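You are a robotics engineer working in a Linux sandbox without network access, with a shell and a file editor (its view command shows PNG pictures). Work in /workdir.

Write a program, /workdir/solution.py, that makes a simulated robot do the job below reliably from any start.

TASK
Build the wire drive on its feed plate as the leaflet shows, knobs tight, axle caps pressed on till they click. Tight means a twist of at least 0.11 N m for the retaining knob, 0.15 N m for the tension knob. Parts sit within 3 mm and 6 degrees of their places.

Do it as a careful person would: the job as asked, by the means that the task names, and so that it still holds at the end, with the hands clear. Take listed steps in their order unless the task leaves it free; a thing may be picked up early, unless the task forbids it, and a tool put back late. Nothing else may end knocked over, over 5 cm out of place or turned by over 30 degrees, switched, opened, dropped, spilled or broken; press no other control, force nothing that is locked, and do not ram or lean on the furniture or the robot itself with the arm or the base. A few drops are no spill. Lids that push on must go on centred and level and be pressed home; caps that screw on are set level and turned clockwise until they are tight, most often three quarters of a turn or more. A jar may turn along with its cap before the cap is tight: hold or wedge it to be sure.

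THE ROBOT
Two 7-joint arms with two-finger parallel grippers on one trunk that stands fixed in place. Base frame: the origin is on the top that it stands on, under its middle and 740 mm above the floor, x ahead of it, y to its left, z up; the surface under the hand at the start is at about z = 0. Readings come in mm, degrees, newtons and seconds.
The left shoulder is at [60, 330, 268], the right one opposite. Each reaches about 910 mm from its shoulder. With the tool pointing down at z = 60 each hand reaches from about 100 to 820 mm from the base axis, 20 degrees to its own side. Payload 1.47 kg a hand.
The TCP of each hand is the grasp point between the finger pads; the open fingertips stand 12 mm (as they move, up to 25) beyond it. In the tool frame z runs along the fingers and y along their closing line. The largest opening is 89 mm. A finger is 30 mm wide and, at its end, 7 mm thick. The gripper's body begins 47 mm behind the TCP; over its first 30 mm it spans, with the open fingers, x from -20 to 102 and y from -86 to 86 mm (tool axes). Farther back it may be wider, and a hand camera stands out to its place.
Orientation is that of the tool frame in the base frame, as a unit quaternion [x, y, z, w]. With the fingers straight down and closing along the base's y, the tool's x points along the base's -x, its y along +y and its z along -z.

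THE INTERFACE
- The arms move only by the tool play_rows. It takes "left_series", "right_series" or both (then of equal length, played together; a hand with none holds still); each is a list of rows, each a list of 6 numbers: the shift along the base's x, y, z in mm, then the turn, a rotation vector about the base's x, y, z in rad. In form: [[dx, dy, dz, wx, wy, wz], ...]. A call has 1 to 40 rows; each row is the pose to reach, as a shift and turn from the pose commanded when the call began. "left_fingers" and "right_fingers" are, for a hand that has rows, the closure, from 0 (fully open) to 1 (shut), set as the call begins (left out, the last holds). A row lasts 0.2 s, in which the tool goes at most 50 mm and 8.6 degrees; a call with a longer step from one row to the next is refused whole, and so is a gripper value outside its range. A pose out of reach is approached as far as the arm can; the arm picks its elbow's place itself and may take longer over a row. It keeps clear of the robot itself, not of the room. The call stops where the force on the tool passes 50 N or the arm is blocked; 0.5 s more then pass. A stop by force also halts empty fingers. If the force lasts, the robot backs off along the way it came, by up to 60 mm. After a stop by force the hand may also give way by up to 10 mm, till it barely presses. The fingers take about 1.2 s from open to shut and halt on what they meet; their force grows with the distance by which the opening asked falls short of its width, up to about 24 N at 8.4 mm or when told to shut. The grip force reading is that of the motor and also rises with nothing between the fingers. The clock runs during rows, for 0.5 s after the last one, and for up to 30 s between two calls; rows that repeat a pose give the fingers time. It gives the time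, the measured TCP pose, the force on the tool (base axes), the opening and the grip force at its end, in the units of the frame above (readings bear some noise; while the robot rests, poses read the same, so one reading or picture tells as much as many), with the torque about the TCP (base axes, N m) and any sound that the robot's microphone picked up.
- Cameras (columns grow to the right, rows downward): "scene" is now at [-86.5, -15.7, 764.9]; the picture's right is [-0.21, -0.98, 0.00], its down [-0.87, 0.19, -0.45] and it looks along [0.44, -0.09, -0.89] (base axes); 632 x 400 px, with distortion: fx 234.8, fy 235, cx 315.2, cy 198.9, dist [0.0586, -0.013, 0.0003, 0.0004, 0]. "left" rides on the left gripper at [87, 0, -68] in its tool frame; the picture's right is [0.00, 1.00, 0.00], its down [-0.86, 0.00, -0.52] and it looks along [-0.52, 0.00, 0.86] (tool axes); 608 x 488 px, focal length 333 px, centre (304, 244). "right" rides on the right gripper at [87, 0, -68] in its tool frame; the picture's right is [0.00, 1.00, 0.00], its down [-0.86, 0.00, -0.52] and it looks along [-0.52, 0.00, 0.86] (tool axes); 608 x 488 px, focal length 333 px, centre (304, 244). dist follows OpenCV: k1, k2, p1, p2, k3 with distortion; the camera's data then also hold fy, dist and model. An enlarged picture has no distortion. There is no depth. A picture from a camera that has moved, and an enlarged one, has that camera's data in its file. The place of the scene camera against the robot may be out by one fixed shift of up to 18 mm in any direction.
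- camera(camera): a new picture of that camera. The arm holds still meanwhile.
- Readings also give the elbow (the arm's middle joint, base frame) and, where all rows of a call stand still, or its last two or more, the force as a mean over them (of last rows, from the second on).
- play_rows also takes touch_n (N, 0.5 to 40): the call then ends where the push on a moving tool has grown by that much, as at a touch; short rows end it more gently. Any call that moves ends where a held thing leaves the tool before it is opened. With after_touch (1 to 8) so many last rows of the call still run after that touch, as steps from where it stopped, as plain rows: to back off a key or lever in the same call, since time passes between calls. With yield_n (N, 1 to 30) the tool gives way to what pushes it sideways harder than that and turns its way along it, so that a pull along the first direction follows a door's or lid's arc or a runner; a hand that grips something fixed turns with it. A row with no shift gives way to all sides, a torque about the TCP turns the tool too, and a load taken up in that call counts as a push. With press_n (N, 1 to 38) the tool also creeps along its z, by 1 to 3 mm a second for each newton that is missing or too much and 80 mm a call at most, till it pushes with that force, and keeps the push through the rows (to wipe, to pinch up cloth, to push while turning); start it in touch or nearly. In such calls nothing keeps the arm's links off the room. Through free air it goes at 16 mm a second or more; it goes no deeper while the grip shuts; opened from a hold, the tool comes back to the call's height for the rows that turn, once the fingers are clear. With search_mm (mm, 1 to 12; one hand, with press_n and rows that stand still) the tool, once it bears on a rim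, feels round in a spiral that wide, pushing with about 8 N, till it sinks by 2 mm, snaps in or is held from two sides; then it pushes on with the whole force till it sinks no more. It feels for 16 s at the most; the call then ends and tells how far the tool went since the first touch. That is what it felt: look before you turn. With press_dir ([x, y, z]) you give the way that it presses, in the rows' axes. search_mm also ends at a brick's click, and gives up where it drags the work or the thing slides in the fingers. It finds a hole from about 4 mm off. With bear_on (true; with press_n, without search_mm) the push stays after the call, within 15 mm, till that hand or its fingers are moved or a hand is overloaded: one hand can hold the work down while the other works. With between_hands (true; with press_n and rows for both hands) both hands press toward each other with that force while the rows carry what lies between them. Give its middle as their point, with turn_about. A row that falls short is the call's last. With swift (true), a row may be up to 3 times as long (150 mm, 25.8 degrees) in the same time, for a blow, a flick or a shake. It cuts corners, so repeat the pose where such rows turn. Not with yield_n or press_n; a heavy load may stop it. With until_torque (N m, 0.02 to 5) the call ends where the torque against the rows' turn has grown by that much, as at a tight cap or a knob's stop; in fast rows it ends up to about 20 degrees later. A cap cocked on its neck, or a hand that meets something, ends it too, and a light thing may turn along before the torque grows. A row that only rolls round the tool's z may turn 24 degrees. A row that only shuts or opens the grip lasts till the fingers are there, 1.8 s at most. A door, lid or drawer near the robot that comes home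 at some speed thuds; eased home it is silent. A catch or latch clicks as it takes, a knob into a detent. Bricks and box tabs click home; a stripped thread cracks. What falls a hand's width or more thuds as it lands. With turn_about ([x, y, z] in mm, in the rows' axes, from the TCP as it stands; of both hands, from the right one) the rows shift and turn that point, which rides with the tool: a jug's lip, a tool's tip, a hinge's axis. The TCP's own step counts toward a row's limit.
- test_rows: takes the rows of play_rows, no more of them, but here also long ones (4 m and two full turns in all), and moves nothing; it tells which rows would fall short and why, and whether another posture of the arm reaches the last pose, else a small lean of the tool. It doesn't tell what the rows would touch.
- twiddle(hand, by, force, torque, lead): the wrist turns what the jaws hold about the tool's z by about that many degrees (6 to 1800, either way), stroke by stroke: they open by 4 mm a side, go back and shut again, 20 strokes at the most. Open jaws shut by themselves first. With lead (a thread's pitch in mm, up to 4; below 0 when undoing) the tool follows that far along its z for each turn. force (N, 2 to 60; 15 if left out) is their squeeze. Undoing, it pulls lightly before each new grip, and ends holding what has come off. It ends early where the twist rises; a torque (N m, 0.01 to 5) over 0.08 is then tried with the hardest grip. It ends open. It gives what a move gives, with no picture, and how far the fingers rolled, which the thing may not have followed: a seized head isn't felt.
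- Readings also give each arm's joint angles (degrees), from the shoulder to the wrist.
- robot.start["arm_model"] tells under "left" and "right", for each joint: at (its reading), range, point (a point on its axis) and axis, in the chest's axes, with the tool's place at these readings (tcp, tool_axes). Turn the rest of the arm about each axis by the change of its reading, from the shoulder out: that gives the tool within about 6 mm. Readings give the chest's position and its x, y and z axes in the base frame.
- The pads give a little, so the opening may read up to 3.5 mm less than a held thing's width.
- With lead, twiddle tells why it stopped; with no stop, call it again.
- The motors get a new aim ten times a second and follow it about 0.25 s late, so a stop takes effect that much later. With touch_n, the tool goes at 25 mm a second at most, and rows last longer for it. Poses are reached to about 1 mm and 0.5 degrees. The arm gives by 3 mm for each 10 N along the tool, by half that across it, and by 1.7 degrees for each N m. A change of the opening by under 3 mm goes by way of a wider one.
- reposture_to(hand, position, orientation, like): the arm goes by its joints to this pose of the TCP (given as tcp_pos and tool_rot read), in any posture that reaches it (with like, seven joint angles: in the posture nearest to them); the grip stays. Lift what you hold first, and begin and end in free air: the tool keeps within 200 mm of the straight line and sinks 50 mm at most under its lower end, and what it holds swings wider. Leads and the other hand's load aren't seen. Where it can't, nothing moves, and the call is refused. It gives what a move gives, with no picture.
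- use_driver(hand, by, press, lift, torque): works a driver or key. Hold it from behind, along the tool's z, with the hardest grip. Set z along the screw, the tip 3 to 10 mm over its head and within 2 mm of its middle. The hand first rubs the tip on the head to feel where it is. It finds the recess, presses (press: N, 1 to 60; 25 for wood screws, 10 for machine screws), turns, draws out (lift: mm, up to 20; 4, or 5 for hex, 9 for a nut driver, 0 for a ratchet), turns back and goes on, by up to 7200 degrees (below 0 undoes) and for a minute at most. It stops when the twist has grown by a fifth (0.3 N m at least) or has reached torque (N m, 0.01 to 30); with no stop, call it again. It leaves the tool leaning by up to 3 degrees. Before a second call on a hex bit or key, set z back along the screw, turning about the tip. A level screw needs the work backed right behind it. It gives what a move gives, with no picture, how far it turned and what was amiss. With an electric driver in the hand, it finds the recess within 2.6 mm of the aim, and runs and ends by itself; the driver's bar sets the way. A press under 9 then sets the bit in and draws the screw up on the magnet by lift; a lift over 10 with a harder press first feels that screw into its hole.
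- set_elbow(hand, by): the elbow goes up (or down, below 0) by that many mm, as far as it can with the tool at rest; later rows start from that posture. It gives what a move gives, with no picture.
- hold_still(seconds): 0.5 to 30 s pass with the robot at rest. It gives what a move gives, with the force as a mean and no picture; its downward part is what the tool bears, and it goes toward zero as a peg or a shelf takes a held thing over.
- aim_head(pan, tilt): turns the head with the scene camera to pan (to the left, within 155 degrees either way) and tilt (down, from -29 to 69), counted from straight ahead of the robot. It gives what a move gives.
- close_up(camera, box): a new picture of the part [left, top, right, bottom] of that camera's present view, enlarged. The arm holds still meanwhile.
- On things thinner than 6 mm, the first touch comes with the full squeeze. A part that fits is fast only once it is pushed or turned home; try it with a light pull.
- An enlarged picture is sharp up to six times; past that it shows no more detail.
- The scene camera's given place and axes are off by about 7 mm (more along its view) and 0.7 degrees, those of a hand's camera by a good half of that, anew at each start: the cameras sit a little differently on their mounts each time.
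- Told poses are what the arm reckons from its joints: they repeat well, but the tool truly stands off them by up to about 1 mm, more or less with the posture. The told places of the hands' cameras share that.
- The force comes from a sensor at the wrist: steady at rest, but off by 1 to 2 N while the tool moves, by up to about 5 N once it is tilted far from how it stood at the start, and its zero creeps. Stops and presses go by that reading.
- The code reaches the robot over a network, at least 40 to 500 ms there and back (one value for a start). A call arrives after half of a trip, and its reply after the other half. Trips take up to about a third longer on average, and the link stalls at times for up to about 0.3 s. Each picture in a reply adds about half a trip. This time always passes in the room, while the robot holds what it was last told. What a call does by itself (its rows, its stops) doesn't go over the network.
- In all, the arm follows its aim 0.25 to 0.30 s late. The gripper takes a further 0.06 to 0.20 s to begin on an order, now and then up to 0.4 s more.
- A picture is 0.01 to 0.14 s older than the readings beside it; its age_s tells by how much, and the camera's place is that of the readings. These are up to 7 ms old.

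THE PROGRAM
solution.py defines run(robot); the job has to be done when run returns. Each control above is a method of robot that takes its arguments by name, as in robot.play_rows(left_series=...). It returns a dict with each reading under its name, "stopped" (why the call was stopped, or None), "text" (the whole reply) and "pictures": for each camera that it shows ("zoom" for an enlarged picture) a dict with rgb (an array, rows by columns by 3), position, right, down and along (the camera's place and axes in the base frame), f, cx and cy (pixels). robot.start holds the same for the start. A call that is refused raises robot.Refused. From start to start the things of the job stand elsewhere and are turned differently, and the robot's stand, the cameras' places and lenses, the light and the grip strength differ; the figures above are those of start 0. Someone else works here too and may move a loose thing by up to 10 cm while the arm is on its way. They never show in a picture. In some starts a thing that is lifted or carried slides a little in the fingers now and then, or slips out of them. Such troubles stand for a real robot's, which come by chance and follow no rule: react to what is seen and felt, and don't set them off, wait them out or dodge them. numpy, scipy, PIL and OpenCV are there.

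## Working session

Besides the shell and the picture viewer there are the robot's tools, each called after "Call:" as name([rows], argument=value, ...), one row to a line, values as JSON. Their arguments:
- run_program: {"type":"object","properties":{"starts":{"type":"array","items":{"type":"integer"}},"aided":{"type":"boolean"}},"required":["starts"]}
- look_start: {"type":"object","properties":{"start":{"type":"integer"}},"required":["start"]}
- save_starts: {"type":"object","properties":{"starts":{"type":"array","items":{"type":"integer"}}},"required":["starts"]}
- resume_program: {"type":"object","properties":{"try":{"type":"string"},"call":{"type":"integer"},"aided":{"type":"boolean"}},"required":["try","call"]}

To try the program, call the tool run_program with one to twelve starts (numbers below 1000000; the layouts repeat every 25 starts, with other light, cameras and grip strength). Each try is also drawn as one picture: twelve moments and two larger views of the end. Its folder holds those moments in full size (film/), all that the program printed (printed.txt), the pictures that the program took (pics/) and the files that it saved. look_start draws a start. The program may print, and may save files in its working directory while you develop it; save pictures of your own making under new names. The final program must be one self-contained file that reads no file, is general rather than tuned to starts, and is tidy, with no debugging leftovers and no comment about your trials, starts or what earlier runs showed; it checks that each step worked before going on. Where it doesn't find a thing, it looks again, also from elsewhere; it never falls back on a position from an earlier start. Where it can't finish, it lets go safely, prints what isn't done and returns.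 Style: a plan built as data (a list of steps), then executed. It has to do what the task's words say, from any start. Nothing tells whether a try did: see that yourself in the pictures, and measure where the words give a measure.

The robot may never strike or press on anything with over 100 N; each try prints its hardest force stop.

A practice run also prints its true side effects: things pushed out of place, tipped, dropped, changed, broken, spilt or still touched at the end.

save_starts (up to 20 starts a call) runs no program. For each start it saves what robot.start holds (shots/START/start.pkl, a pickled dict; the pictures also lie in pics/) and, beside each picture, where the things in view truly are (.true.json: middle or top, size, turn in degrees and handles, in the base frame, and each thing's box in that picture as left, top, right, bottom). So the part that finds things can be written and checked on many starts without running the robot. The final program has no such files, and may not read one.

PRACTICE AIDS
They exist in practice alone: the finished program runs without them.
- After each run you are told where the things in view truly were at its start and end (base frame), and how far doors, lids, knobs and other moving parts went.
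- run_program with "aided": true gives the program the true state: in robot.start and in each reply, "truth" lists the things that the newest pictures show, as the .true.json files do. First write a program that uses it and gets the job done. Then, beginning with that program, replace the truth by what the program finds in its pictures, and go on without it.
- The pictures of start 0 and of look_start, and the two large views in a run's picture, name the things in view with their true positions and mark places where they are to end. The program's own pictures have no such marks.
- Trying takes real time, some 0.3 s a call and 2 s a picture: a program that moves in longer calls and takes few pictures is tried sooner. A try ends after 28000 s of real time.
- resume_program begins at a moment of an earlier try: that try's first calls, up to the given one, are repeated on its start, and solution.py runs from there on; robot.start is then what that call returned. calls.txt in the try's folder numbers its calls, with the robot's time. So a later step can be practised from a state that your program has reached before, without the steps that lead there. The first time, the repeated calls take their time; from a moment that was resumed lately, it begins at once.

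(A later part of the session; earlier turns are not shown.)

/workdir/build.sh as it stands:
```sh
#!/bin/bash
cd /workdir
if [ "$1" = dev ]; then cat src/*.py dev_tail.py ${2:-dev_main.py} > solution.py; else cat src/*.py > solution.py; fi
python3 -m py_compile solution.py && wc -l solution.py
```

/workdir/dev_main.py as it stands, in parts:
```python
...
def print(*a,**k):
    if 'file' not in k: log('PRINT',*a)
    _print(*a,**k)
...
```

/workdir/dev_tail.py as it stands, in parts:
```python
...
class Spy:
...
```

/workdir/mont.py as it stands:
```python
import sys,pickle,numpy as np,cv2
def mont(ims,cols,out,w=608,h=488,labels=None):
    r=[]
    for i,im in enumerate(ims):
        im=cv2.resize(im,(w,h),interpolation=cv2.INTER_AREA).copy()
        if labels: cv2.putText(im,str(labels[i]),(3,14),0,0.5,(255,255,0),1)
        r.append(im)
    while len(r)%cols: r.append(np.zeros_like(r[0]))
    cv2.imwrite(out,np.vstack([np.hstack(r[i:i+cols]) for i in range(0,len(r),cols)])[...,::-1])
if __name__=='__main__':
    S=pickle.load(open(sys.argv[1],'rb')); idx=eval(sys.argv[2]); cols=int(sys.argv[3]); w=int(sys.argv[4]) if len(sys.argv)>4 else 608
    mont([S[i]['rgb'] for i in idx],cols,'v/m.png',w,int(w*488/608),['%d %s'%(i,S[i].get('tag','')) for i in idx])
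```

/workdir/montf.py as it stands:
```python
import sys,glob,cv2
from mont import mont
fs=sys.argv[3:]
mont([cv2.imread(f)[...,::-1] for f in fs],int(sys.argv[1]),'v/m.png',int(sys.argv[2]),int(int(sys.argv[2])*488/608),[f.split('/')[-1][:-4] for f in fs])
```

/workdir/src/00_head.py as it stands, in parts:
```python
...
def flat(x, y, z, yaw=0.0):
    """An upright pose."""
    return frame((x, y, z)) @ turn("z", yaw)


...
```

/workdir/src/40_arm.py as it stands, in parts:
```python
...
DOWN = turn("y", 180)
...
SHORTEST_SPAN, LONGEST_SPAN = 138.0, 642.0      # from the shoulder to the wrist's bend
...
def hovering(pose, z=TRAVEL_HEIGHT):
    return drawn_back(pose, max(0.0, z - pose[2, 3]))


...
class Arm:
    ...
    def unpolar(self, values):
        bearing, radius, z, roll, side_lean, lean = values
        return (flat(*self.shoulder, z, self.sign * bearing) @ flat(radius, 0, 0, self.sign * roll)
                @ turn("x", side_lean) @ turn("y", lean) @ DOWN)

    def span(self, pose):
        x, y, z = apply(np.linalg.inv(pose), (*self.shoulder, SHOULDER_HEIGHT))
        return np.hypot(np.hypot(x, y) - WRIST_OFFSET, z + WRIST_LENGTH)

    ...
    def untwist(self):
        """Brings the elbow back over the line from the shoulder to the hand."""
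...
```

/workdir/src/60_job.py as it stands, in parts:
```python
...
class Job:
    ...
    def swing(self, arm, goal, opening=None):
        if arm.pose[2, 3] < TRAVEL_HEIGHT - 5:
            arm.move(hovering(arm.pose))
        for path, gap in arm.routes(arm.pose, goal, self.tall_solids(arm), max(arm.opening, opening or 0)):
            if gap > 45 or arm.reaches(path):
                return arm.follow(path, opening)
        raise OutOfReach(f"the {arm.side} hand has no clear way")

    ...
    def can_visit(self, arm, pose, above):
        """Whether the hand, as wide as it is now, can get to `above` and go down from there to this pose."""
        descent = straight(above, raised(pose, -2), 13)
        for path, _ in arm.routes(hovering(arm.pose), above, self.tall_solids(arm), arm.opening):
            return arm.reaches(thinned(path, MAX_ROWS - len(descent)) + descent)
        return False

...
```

```bash
cd /workdir; cat > x_main.py <<'EOF'
def run(robot):
    global PARK
    spy=Spy(robot); job=Job(spy); L,R=job.arms
    for pan in (150,-150):
        spy.aim_head(pan=pan,tilt=25); spy.camera(camera='scene')
    if abs(robot.start['left_tcp_pos'][0]-376.2)>0.5: return
    for B in (100,140,165):
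        PARK=(B,500,330,180,0,0)
        for arm in job.arms: job.swing(arm, arm.unpolar(PARK), 40); arm.untwist()
        for arm,other in ((R,L),(L,R)):
            job.swing(arm,arm.unpolar((-40,450,200,180,0,0)))
            out=[]
            for ang in (-110,-80,-50,-25,0,25):
                best=None
                for r in (230,200,180,165,150,135,120):
                    a=np.radians(ang*other.sign); p=other.shoulder+r*np.array([np.cos(a),np.sin(a)])
                    pose=flat(*p,30,ang*other.sign+180)@DOWN
                    if arm.span(hovering(pose))>LONGEST_SPAN: continue
                    if job.can_visit(arm,pose,hovering(pose,160)): best=r
                    else: break
                out.append((ang,best))
            print(B,arm.side,out)
            job.swing(arm, arm.unpolar(PARK)); arm.untwist()
    spy.aim_head(pan=150,tilt=25); spy.camera(camera='scene')
EOF
./build.sh dev x_main.py
```

```text
1754 solution.py
```

Call:
run_program(starts=[0,11,38])

```text
start 0: the program ran to its end; ended at 212 s after 182 calls; force stops 0; side effects: none; picture: runs/038_start0/film.png
truly, at the start (base frame, mm): pressure lever middle [90.0, 137.0, 17.0], turned -64.0 degrees; carrier gear middle [98.0, -37.0, 5.0], turned 75.0 degrees; grooved drive roller middle [269.0, 145.0, 8.0], turned -28.0 degrees; smooth pressure roller middle [359.0, 179.0, 8.0], turned -103.0 degrees; pressure lever middle [435.0, -332.0, 17.0], turned -6.0 degrees; carrier gear middle [184.0, -305.0, 5.0], turned -115.0 degrees; grooved drive roller middle [419.0, -171.0, 8.0], turned -89.0 degrees; smooth pressure roller middle [588.0, -397.0, 8.0], turned -11.0 degrees; motor pinion middle [449.0, 105.0, 13.0], turned 2.0 degrees; inlet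 guide middle [412.0, 47.0, 18.0], turned 92.0 degrees; centre guide middle [145.0, -180.0, 18.0], turned 169.0 degrees; outlet guide middle [257.0, -288.0, 18.0], turned 66.0 degrees; gear guard middle [210.0, 273.0, 15.0], turned -45.0 degrees; retaining knob middle [367.0, -6.0, 8.0], turned 121.0 degrees; tension knob middle [373.0, 102.0, 20.0], turned 108.0 degrees; axle cap middle [177.0, 55.0, 7.0], turned 20.0 degrees
truly, at the end (base frame, mm): grooved drive roller middle [269.0, 145.0, 8.0], turned -28.0 degrees; smooth pressure roller middle [359.0, 179.0, 8.0], turned -103.0 degrees; pressure lever middle [435.0, -332.0, 17.0], turned -6.0 degrees; grooved drive roller middle [419.0, -171.0, 8.0], turned -89.0 degrees; motor pinion middle [449.0, 105.0, 13.0], turned 2.0 degrees; inlet guide middle [412.0, 47.0, 18.0], turned 92.0 degrees; centre guide middle [145.0, -180.0, 18.0], turned 169.0 degrees; gear guard middle [210.0, 273.0, 15.0], turned -45.0 degrees; retaining knob middle [367.0, -6.0, 8.0], turned 121.0 degrees; tension knob middle [373.0, 102.0, 20.0], turned 108.0 degrees; retaining knob middle [309.0, -417.0, 8.0], turned 111.0 degrees; tension knob middle [337.0, -117.0, 20.0], turned 175.0 degrees
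100 right [(-110, None), (-80, 135), (-50, 150), (-25, 180), (0, 200), (25, None)]
100 left [(-110, None), (-80, 135), (-50, 150), (-25, 180), (0, 200), (25, None)]
140 right [(-110, None), (-80, 135), (-50, 135), (-25, 150), (0, 180), (25, None)]
140 left [(-110, None), (-80, 135), (-50, 135), (-25, 150), (0, 180), (25, None)]
165 right [(-110, None), (-80, 135), (-50, 135), (-25, 135), (0, 135), (25, None)]
165 left [(-110, None), (-80, 135), (-50, 135), (-25, 135), (0, 135), (25, None)]

start 11: the program ran to its end; ended at 10 s after 4 calls; force stops 0; side effects: none; picture: runs/038_start11/film.png
truly, at the start (base frame, mm): pressure lever middle [357.0, 137.0, 17.0], turned -95.0 degrees; carrier gear middle [410.0, 216.0, 5.0], turned -178.0 degrees; grooved drive roller middle [241.0, 334.0, 8.0], turned 71.0 degrees; smooth pressure roller middle [283.0, -140.0, 8.0], turned -96.0 degrees; pressure lever middle [442.0, -190.0, 17.0], turned 60.0 degrees; carrier gear middle [91.0, -100.0, 5.0], turned -150.0 degrees; grooved drive roller middle [148.0, 96.0, 8.0], turned -20.0 degrees; smooth pressure roller middle [132.0, -222.0, 8.0], turned -47.0 degrees; motor pinion middle [585.0, 326.0, 13.0], turned -94.0 degrees; inlet guide middle [388.0, -42.0, 18.0], turned 40.0 degrees; centre guide middle [231.0, -125.0, 18.0], turned 166.0 degrees; outlet guide middle [341.0, -61.0, 18.0], turned -104.0 degrees; gear guard middle [161.0, 238.0, 15.0], turned -110.0 degrees; retaining knob middle [301.0, 216.0, 8.0], turned 2.0 degrees; tension knob middle [251.0, 180.0, 20.0], turned 116.0 degrees; axle cap middle [328.0, 413.0, 7.0], turned -75.0 degrees
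truly, at the end (base frame, mm): pressure lever middle [357.0, 137.0, 17.0], turned -95.0 degrees; carrier gear middle [410.0, 216.0, 5.0], turned -178.0 degrees; grooved drive roller middle [241.0, 334.0, 8.0], turned 71.0 degrees; smooth pressure roller middle [283.0, -140.0, 8.0], turned -96.0 degrees; pressure lever middle [442.0, -190.0, 17.0], turned 60.0 degrees; motor pinion middle [585.0, 326.0, 13.0], turned -94.0 degrees; inlet guide middle [388.0, -42.0, 18.0], turned 40.0 degrees; centre guide middle [231.0, -125.0, 18.0], turned 166.0 degrees; outlet guide middle [341.0, -61.0, 18.0], turned -104.0 degrees; retaining knob middle [301.0, 216.0, 8.0], turned 2.0 degrees; tension knob middle [251.0, 180.0, 20.0], turned 116.0 degrees; axle cap middle [328.0, 413.0, 7.0], turned -75.0 degrees; retaining knob middle [323.0, -348.0, 8.0], turned 162.0 degrees; leaflet middle [654.0, 7.0, 133.0], turned -89.0 degrees

start 38: the program ran to its end; ended at 8 s after 4 calls; force stops 0; side effects: none; picture: runs/038_start38/film.png
truly, at the start (base frame, mm): pressure lever middle [402.0, 75.0, 17.0], turned -109.0 degrees; carrier gear middle [86.0, 179.0, 5.0], turned 150.0 degrees; grooved drive roller middle [397.0, 294.0, 8.0], turned 113.0 degrees; smooth pressure roller middle [428.0, -140.0, 8.0], turned 48.0 degrees; pressure lever middle [201.0, -375.0, 17.0], turned 174.0 degrees; carrier gear middle [451.0, -270.0, 5.0], turned 108.0 degrees; grooved drive roller middle [476.0, -13.0, 8.0], turned -87.0 degrees; smooth pressure roller middle [613.0, -343.0, 8.0], turned 151.0 degrees; motor pinion middle [241.0, 312.0, 13.0], turned 172.0 degrees; inlet guide middle [547.0, -164.0, 18.0], turned -75.0 degrees; centre guide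 middle [444.0, -86.0, 18.0], turned 20.0 degrees; outlet guide middle [201.0, -144.0, 18.0], turned 31.0 degrees; gear guard middle [207.0, 131.0, 15.0], turned -157.0 degrees; retaining knob middle [305.0, 139.0, 8.0], turned 48.0 degrees; tension knob middle [548.0, 37.0, 20.0], turned -167.0 degrees; axle cap middle [543.0, 269.0, 7.0], turned 99.0 degrees
truly, at the end (base frame, mm): pressure lever middle [402.0, 75.0, 17.0], turned -109.0 degrees; grooved drive roller middle [397.0, 294.0, 8.0], turned 113.0 degrees; smooth pressure roller middle [428.0, -140.0, 8.0], turned 48.0 degrees; carrier gear middle [451.0, -270.0, 5.0], turned 108.0 degrees; grooved drive roller middle [476.0, -13.0, 8.0], turned -87.0 degrees; smooth pressure roller middle [613.0, -343.0, 8.0], turned 151.0 degrees; motor pinion middle [241.0, 312.0, 13.0], turned 172.0 degrees; inlet guide middle [547.0, -164.0, 18.0], turned -75.0 degrees; centre guide middle [444.0, -86.0, 18.0], turned 20.0 degrees; gear guard middle [207.0, 131.0, 15.0], turned -157.0 degrees; retaining knob middle [305.0, 139.0, 8.0], turned 48.0 degrees; tension knob middle [548.0, 37.0, 20.0], turned -167.0 degrees; axle cap middle [543.0, 269.0, 7.0], turned 99.0 degrees; retaining knob middle [524.0, -80.0, 8.0], turned -144.0 degrees; leaflet middle [677.0, -53.0, 133.0], turned -91.0 degrees
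```

```bash
cd /workdir; python3 montf.py 3 520 $(ls runs/038_start0/pics/*scene.png | grep -v 000_) $(ls runs/038_start11/pics/*scene.png runs/038_start38/pics/*scene.png | grep -v 000_)
```

```text
(no output)
```

View /workdir/v/m.png

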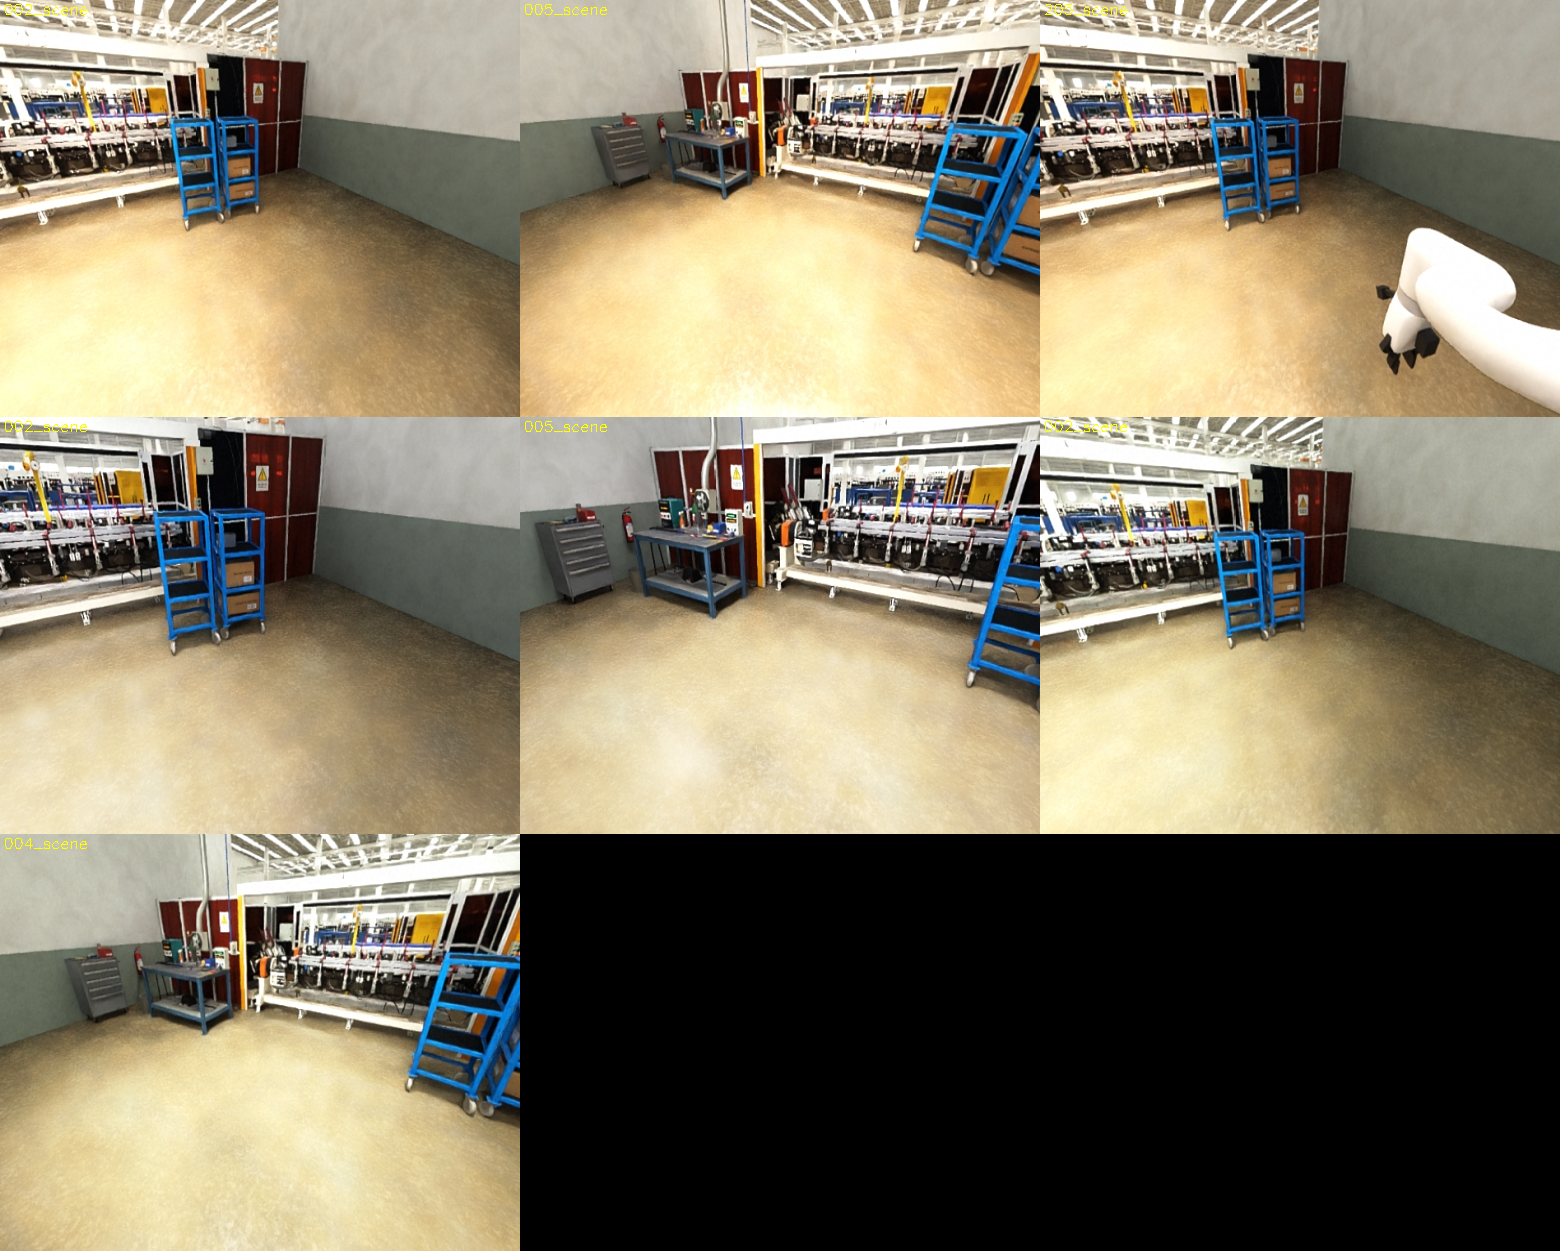

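```bash
cd /workdir && wc -l src/*.py && cat build.sh && cat ed.py
```

```text
   97 src/00_head.py
   93 src/05_solids.py
  204 src/10_vision.py
   91 src/20_parts.py
  239 src/30_find.py
  286 src/40_arm.py
   81 src/45_grips.py
   38 src/50_plan.py
  544 src/60_job.py
 1673 total
#!/bin/bash
cd /workdir
if [ "$1" = dev ]; then cat src/*.py dev_tail.py ${2:-dev_main.py} > solution.py; else cat src/*.py > solution.py; fi
python3 -m py_compile solution.py && wc -l solution.py
def sub(p,a,b,n=1):
    p='/workdir/src/'+p; s=open(p).read()
    assert s.count(a)>=1,(p,a)
    assert n==0 or s.count(a)==n,(p,a,s.count(a))
    open(p,'w').write(s.replace(a,b))
def between(p,a,b,new):
    p='/workdir/src/'+p; s=open(p).read(); i=s.index(a); j=s.index(b,i) if b else len(s)
    open(p,'w').write(s[:i]+new+s[j:])
```

```bash
cd /workdir && cat src/00_head.py src/05_solids.py src/10_vision.py
```

```text
"""Builds the four-roll wire drive on its feed plate, in the order of the leaflet.

Lengths are in mm and angles in degrees unless said otherwise; poses are 4 x 4 matrices in the base frame.
"""
import contextlib
import functools
import itertools
import re
from dataclasses import dataclass, field

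import cv2
import numpy as np
from scipy.optimize import least_squares
from scipy.spatial.transform import Rotation


# ---------------------------------------------------------------- poses

def frame(position=(0, 0, 0), rotation=np.eye(3)):
    pose = np.eye(4)
    pose[:3, :3], pose[:3, 3] = rotation, position
    return pose


def turn(axis, degrees):
    i, j = {"x": (1, 2), "y": (2, 0), "z": (0, 1)}[axis]
    c, s = np.cos(np.radians(degrees)), np.sin(np.radians(degrees))
    pose = np.eye(4)
    pose[i, i], pose[i, j], pose[j, i], pose[j, j] = c, -s, s, c
    return pose


def flat(x, y, z, yaw=0.0):
    """An upright pose."""
    return frame((x, y, z)) @ turn("z", yaw)


def raised(pose, height):
    return frame((0, 0, height)) @ pose


def at_height(pose, z):
    return raised(pose, z - pose[2, 3])


def twist(values):
    """A shift followed by a turn, given as a rotation vector in degrees."""
    return frame(values[:3], cv2.Rodrigues(np.radians(np.asarray(values[3:6], float)))[0])


def apply(pose, points):
    return np.asarray(points, float) @ pose[:3, :3].T + pose[:3, 3]


def yaw_of(pose):
    return np.degrees(np.arctan2(-pose[0, 1], pose[1, 1]))


def wrap(degrees, period=360.0):
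    return (degrees + period / 2) % period - period / 2


# ---------------------------------------------------------------- edges of flat faces
# An edge point is three vectors: its place, the way off its face, and the way along the edge.

def circle(radius, z, x=0.0, y=0.0, hole=False):
    angles = np.linspace(0, 2 * np.pi, int(np.clip(5 * radius, 16, 64)), endpoint=False)
    out = np.column_stack([np.cos(angles), np.sin(angles), 0 * angles])
    return np.stack([radius * out + (x, y, z), -out if hole else out, np.cross((0, 0, 1), out)], axis=1)


def line(a, b, z, pitch=1.5):
    """An edge from a to b with its face on the left."""
    a, b = np.array([*a, z], float), np.array([*b, z], float)
    length = np.linalg.norm(b - a)
    along = (b - a) / length
    places = a + np.linspace(1.2, length - 1.2, max(int(length / pitch), 3))[:, None] * along
    return np.stack(np.broadcast_arrays(places, np.cross(along, (0, 0, 1)), along), axis=1)


def rectangle(x0, x1, y0, y1, z, pitch=1.5):
    corners = [(x0, y0), (x1, y0), (x1, y1), (x0, y1), (x0, y0)]
    return np.concatenate([line(a, b, z, pitch) for a, b in zip(corners, corners[1:])])


def moved(pose, edges):
    out = edges @ pose[:3, :3].T
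    out[:, 0] += pose[:3, 3]
    return out


CAMERA_IN_TOOL = frame((86.6, 0.0, -67.66), np.array([[0, -0.8559, -0.5171], [1, 0, 0], [0, -0.5171, 0.8559]]))
MIN_EDGE_SLOPE = 3.0      # grey levels per pixel
FIELD_BORDER = 64         # pixels of padding round a direction field
EDGE_REDUNDANCY = 6.0     # neighbouring edge points share their errors


# ---------------------------------------------------------------- solids

@dataclass
class Solid:
    """A box whose upright edges may be rounded, as far as a cylinder."""
    pose: np.ndarray
    half: np.ndarray
    radius: float = 0.0

    def at(self, pose):
        return Solid(pose @ self.pose, self.half, self.radius)

    def distance(self, points):
        local = np.abs((points - self.pose[:3, 3]) @ self.pose[:3, :3]) - self.half
        x, y, z = local[..., 0] + self.radius, local[..., 1] + self.radius, local[..., 2]
        side = np.hypot(np.maximum(x, 0), np.maximum(y, 0)) + np.minimum(np.maximum(x, y), 0) - self.radius
        return np.hypot(np.maximum(side, 0), np.maximum(z, 0)) + np.minimum(np.maximum(side, z), 0)

    def skin(self, pitch):
        """Points on the surface."""
        axes = [np.linspace(-1, 1, int(np.ceil(2 * h / pitch)) + 1) for h in self.half]
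        unit = np.stack(np.meshgrid(*axes), -1).reshape(-1, 3)
        unit = unit[np.abs(unit).max(1) == 1]
        if self.radius:
            flat_part = unit[:, :2]
            flat_part *= (np.abs(flat_part).max(1) / np.maximum(np.linalg.norm(flat_part, axis=1), 1e-9))[:, None]
        return apply(self.pose, unit * self.half)


def box(x0, x1, y0, y1, z0, z1):
    low, high = np.array([x0, y0, z0], float), np.array([x1, y1, z1], float)
    return Solid(frame((low + high) / 2), np.abs(high - low) / 2)


def post(radius, z0, z1, x=0.0, y=0.0):
    return Solid(frame((x, y, (z0 + z1) / 2)), np.array([radius, radius, abs(z1 - z0) / 2]), radius)


def placed(solids, pose):
    return [solid.at(pose) for solid in solids]


def distance(solids, points, limit=40.0):
    """How far each point is from the nearest solid, up to the limit."""
    points = np.asarray(points, float)
    out = np.full(points.shape[:-1], limit)
    low, high = points.reshape(-1, 3).min(0) - limit, points.reshape(-1, 3).max(0) + limit
    for solid in solids:
        extent, middle = np.abs(solid.pose[:3, :3]) @ solid.half, solid.pose[:3, 3]
        if (middle + extent > low).all() and (middle - extent < high).all():
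            out = np.minimum(out, solid.distance(points))
    return out


def hidden(solids, points, eye):
    """Which points have a solid between them and the eye."""
    start, towards = np.asarray(points, float), eye - np.asarray(points, float)
    blocked = np.zeros(len(start), bool)
    first = 2.0 / np.linalg.norm(towards, axis=1)
    for solid in solids:
        origin, ray = (start - solid.pose[:3, 3]) @ solid.pose[:3, :3], towards @ solid.pose[:3, :3] + 1e-9
        bounds = np.sort([(-solid.half - origin) / ray, (solid.half - origin) / ray], axis=0)
        enter, leave = np.maximum(bounds[0].max(1), first), np.minimum(bounds[1].min(1), 0.95)
        if solid.radius:
            nearest = np.clip(-(origin * ray)[:, :2].sum(1) / (ray[:, :2] ** 2).sum(1), enter, leave)
            enter[np.linalg.norm((origin + nearest[:, None] * ray)[:, :2], axis=1) > solid.radius] = np.inf
        blocked |= enter < leave
    return blocked


# ---------------------------------------------------------------- the gripper, in its tool frame

FULL_OPENING = 88.8


def fingertip(opening):
    """How far the fingertips stand beyond the TCP: they swing on links 55 mm long."""
    return np.sqrt(55.0 ** 2 - (opening / 2 - 8.94) ** 2) - 29.7


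def fingers(opening, margin=0.0):
    tip, sections = fingertip(opening), []
    for side in (-1, 1):
        for low, high, thick, wide in ((0, 11, 7, 16), (11, 42, 14, 16), (42, 52, 22, 16), (52, 62, 37, 9), (62, 90, 58, 9)):
            outer = min(opening / 2 + thick, 86) + margin
            sections.append(box(-wide - margin, wide + margin, side * (opening / 2 - margin), side * outer,
                                tip - high, tip - low + margin))
    return sections


HAND_BODY = [box(-28, 28, -60, 60, -150, -47), box(20, 103, -26, 26, -110, -47), post(50, -260, -150)]


# ---------------------------------------------------------------- pictures

OTHER, WOOD, RED, ORANGE, YELLOW, GREEN, BLUE, LIGHT, DARK = range(9)


@dataclass
class Camera:
    """What has been learnt about a hand camera."""
    mount: np.ndarray = field(default_factory=lambda: np.zeros(6))    # its correction: shift and turn in its own axes
    wood: np.ndarray = field(default_factory=lambda: np.array([0.28, -0.37, 4.75]))    # the bench's log colour in it


def classify(image, camera):
    """Names each pixel's colour, judged against the wood of the bench."""
    red, green, blue = cv2.split(np.log(image + 8))
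    tint = np.dstack([red - green, blue - green, green])
    woody = (np.abs(tint - (0.3, -0.39, 4.8)) < (0.15, 0.17, 0.8)).all(2)
    if woody.mean() > 0.08:
        camera.wood = np.median(tint[woody][::7], axis=0)
    a, b, light = cv2.split((tint - camera.wood - (-0.23, 0.31, 0)).astype(np.float32))
    strength, hue = np.hypot(a, b), np.degrees(np.arctan2(b, a))
    tests = {WOOD: np.hypot(a - 0.23, b + 0.31) < 0.14,
             RED: (np.abs(hue) < 22) & (strength > 0.4),
             ORANGE: (hue > -61) & (hue <= -22) & (strength > 0.64),
             YELLOW: (hue > -112) & (hue <= -61) & ((strength > 0.64) | ((strength > 0.2) & (light > 0.2) & (hue < -74))),
             GREEN: (hue > -175) & (hue <= -112) & (strength > 0.3),
             BLUE: (hue > 100) & (hue < 170) & (strength > 0.28),
             LIGHT: (strength < 0.2) & (light >= -0.05),
             DARK: (strength < 0.2) & (light < -0.05)}
    return np.select(list(tests.values()), list(tests), OTHER).astype(np.uint8)


class View:
    """A picture from a hand camera, with the fingers that stand in it."""

    def __init__(self, picture, camera, opening=FULL_OPENING):
        self.rgb = np.ascontiguousarray(np.asarray(picture["rgb"])[..., :3])
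        self.smooth = cv2.GaussianBlur(self.rgb.astype(np.float32), (0, 0), 0.8)
        self.colours = classify(self.smooth, camera)
        self.f = float(picture["f"])
        self.centre = np.array([picture["cx"], picture["cy"]], float) - 0.5
        axes = np.column_stack([picture["right"], picture["down"], picture["along"]])
        self.told = frame(picture["position"], Rotation.from_matrix(axes).as_matrix())
        self.tool = self.told @ np.linalg.inv(CAMERA_IN_TOOL)
        self.fingers = placed(fingers(opening, 1.0), self.tool)
        self.camera = camera
        self.fields = {}

    def pose(self, mount=None):
        return self.told @ twist(self.camera.mount if mount is None else mount)

    @property
    def eye(self):
        return self.pose()[:3, 3]

    def project(self, points, mount=None):
        pose = self.pose(mount)
        local = (np.asarray(points, float) - pose[:3, 3]) @ pose[:3, :3]
        return self.centre + self.f * local[..., :2] / np.maximum(local[..., 2:], 1.0)

    def on_level(self, pixels, z):
        """Where the rays through these pixels meet the height z."""
        pose = self.pose()
        rays = (np.asarray(pixels, float) - self.centre) / self.f @ pose[:3, :2].T + pose[:3, 2]
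        return pose[:3, 3] + rays * ((z - pose[2, 3]) / np.minimum(rays[..., 2:], -1e-3))

    def scale(self, point):
        """Pixels per mm at this point."""
        pose = self.pose()
        return self.f / max((np.asarray(point) - pose[:3, 3]) @ pose[:3, 2], 1.0)

    def inside(self, pixels, margin=0.0):
        size = np.array(self.rgb.shape[1::-1]) - 1
        return ((pixels >= margin) & (pixels <= size - margin)).all(-1)

    def sees(self, points, solids=()):
        return self.inside(self.project(points), 3) & ~hidden(self.fingers + list(solids), points, self.eye)

    def colour_at(self, points):
        pixels = np.round(self.project(points)).astype(int)
        inside = self.inside(pixels)
        pixels[~inside] = 0
        return np.where(inside, self.colours[pixels[..., 1], pixels[..., 0]], OTHER)

    def silhouette(self, solids):
        mask, pose = np.zeros(self.colours.shape, np.uint8), self.pose()
        for solid in solids:
            points = solid.skin(solid.radius / 2 if solid.radius else 60.0)
            points = points[(points - pose[:3, 3]) @ pose[:3, 2] > 8]
            if len(points) > 2:
                hull = cv2.convexHull(np.round(self.project(points) * 4).astype(np.int32))
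                cv2.fillConvexPoly(mask, hull, 1, shift=2)
        return mask > 0

    def directions(self, shrink):
        if shrink not in self.fields:
            small = cv2.resize(self.rgb, None, fx=shrink, fy=shrink, interpolation=cv2.INTER_AREA)
            self.fields[shrink] = np.pad(direction_field(small), FIELD_BORDER)
        return self.fields[shrink]

    def sample(self, pixels, image=None):
        image = self.smooth if image is None else image
        flat = np.asarray(pixels, np.float32).reshape(-1, 2)
        padded = np.pad(flat, ((0, -len(flat) % 256 or 256), (0, 0))).reshape(-1, 256, 2)
        out = cv2.remap(image, padded, None, cv2.INTER_LINEAR, borderMode=cv2.BORDER_REPLICATE)
        return out.reshape((-1,) + image.shape[2:])[:len(flat)].reshape(np.shape(pixels)[:-1] + image.shape[2:])


def edge_normals(view, edges, mount=None):
    """Pixels of edge points, the unit normals that lead off their face, and pixels per mm along those."""
    pixels, outward, along = view.project([edges[:, 0] + step for step in (0, 0.1 * edges[:, 1], 0.1 * edges[:, 2])], mount)
    outward, along = (outward - pixels) / 0.1, along - pixels
    normals = along[:, ::-1] * [1, -1] / (np.linalg.norm(along, axis=1, keepdims=True) + 1e-9)
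    scale = (normals * outward).sum(1)
    return pixels, normals * np.where(scale < 0, -1, 1)[:, None], np.abs(scale)


def match_edges(view, edges, mount, reach):
    """Walks off the face at each edge point and finds the first clear change of colour within `reach` mm."""
    pixels, normals, scale = edge_normals(view, edges, mount)
    span = np.maximum(reach * scale, 2.0)
    count = int(np.ceil(span.max())) + 2
    steps = np.arange(-count, count + 1.0)
    line = pixels[:, None] + steps[:, None] * normals[:, None]
    side = (normals[:, ::-1] * [1, -1])[:, None]
    colours = sum(view.sample(line + k * side) for k in (-1.2, 0.0, 1.2)) / 3
    slope = np.linalg.norm(colours[:, 2:] - colours[:, :-2], axis=2) / 2
    middle, near = slope[:, 1:-1], np.abs(steps[2:-2]) <= span[:, None]
    floor = np.maximum(MIN_EDGE_SLOPE, 0.22 * (middle * near).max(1, keepdims=True))
    peaks = near & (middle >= slope[:, :-2]) & (middle > slope[:, 2:]) & (middle > floor)
    first, rows = peaks.argmax(1), np.arange(len(edges))
    a, b, c = (slope[rows, first + k] for k in range(3))
    offset = steps[2:-2][first] + np.clip(0.5 * (a - c) / np.minimum(a - 2 * b + c, -1e-6), -0.5, 0.5)
    found = peaks.any(1) & view.inside(pixels, 3)
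    return pixels + offset[:, None] * normals, normals, scale, found


def fit_edges(sightings, start, spread, reaches=(2.5, 1.8, 1.2, 0.8)):
    """Adjusts parameters until model edges lie on picture edges.

    Each sighting is (view, model); model(parameters) gives (edges in the base frame, camera correction or None).
    `spread` says how far each parameter may be from `start`.
    Returns the parameters and, for each sighting, which of its edge points were confirmed.
    """
    start, spread = np.asarray(start, float), np.asarray(spread, float)
    x = start.copy()
    for reach in reaches:
        matches = [match_edges(view, *model(x), reach) for view, model in sightings]
        scale = np.concatenate([m[2] for m in matches])
        found = np.concatenate([m[3] for m in matches])
        noise = np.maximum(0.2 * reach * scale, 0.5)

        def misses(parameters):
            out = []
            for (view, model), (pixels, normals, _, _) in zip(sightings, matches):
                edges, mount = model(parameters)
                out.append(((view.project(edges[:, 0], mount) - pixels) * normals).sum(1))
            return np.concatenate(out)

        miss = misses(x)
        slopes = np.column_stack([(misses(x + 1e-3 * d) - miss) / 1e-3 for d in np.diag(spread)])
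        step = np.zeros(len(x))
        for widen in (4, 3, 2, 1.5, 1, 1, 1, 1):
            left = (miss + slopes @ step) / (widen * noise)
            weight = found / (1 + left ** 2) ** 2 / noise ** 2 / EDGE_REDUNDANCY
            step = -np.linalg.solve((slopes.T * weight) @ slopes + np.eye(len(x)),
                                    (slopes.T * weight) @ miss + (x - start) / spread)
        x = x + step * spread
    confirmed = found & (np.abs(misses(x)) < np.maximum(0.45 * scale, 0.9))
    return x, np.split(confirmed, np.cumsum([len(m[3]) for m in matches])[:-1])


def direction_field(rgb):
    """The direction of the colour change at each pixel, as a complex number of doubled angle and length below 1."""
    image = cv2.GaussianBlur(rgb.astype(np.float32), (0, 0), 0.7)
    dx, dy = (cv2.Sobel(image, cv2.CV_32F, *d, scale=0.125) for d in ((1, 0), (0, 1)))
    xx, yy, xy = (dx * dx).sum(2), (dy * dy).sum(2), (dx * dy).sum(2)
    return ((xx - yy + 2j * xy) / (xx + yy + 60.0)).astype(np.complex64)


def search_edges(view, edges, poses, radius, resolution=1.3):
    """Slides the edges, in each of the poses, over the picture by up to `radius` mm. Gives the best pose and its score."""
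    middle = edges[:, 0].mean(0)
    anchor = apply(poses[0], middle)
    shrink = 1 / max(1.0, np.round(2 * view.scale(anchor) / resolution) / 2)
    field = view.directions(shrink)
    reach = min(int(np.ceil(radius * view.scale(anchor) * shrink)), FIELD_BORDER)
    side = 2 * reach + 1
    best = (-1.0, poses[0])
    for pose in poses:
        pixels, normals, _ = edge_normals(view, moved(pose, edges))
        corners = np.round((pixels + 0.5) * shrink - 0.5).astype(int) - reach + FIELD_BORDER
        usable = view.inside(pixels) & (corners >= 0).all(1) & (corners + side <= field.shape[::-1]).all(1)
        if not usable.any():
            continue
        windows = np.lib.stride_tricks.sliding_window_view(field, (side, side))[corners[usable, 1], corners[usable, 0]]
        wanted = ((normals[usable, 0] - 1j * normals[usable, 1]) ** 2).astype(np.complex64)
        scores = (wanted @ windows.reshape(len(wanted), -1)).real / max(usable.sum(), 0.6 * len(edges))
        if scores.max() > best[0]:
            row, column = divmod(scores.argmax(), side)
            here = apply(pose, middle)
            there = view.on_level(view.project(here) + (np.array([column, row]) - reach) / shrink, here[2])
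            best = (float(scores.max()), frame(there - here) @ pose)
    return best[1], best[0]
```

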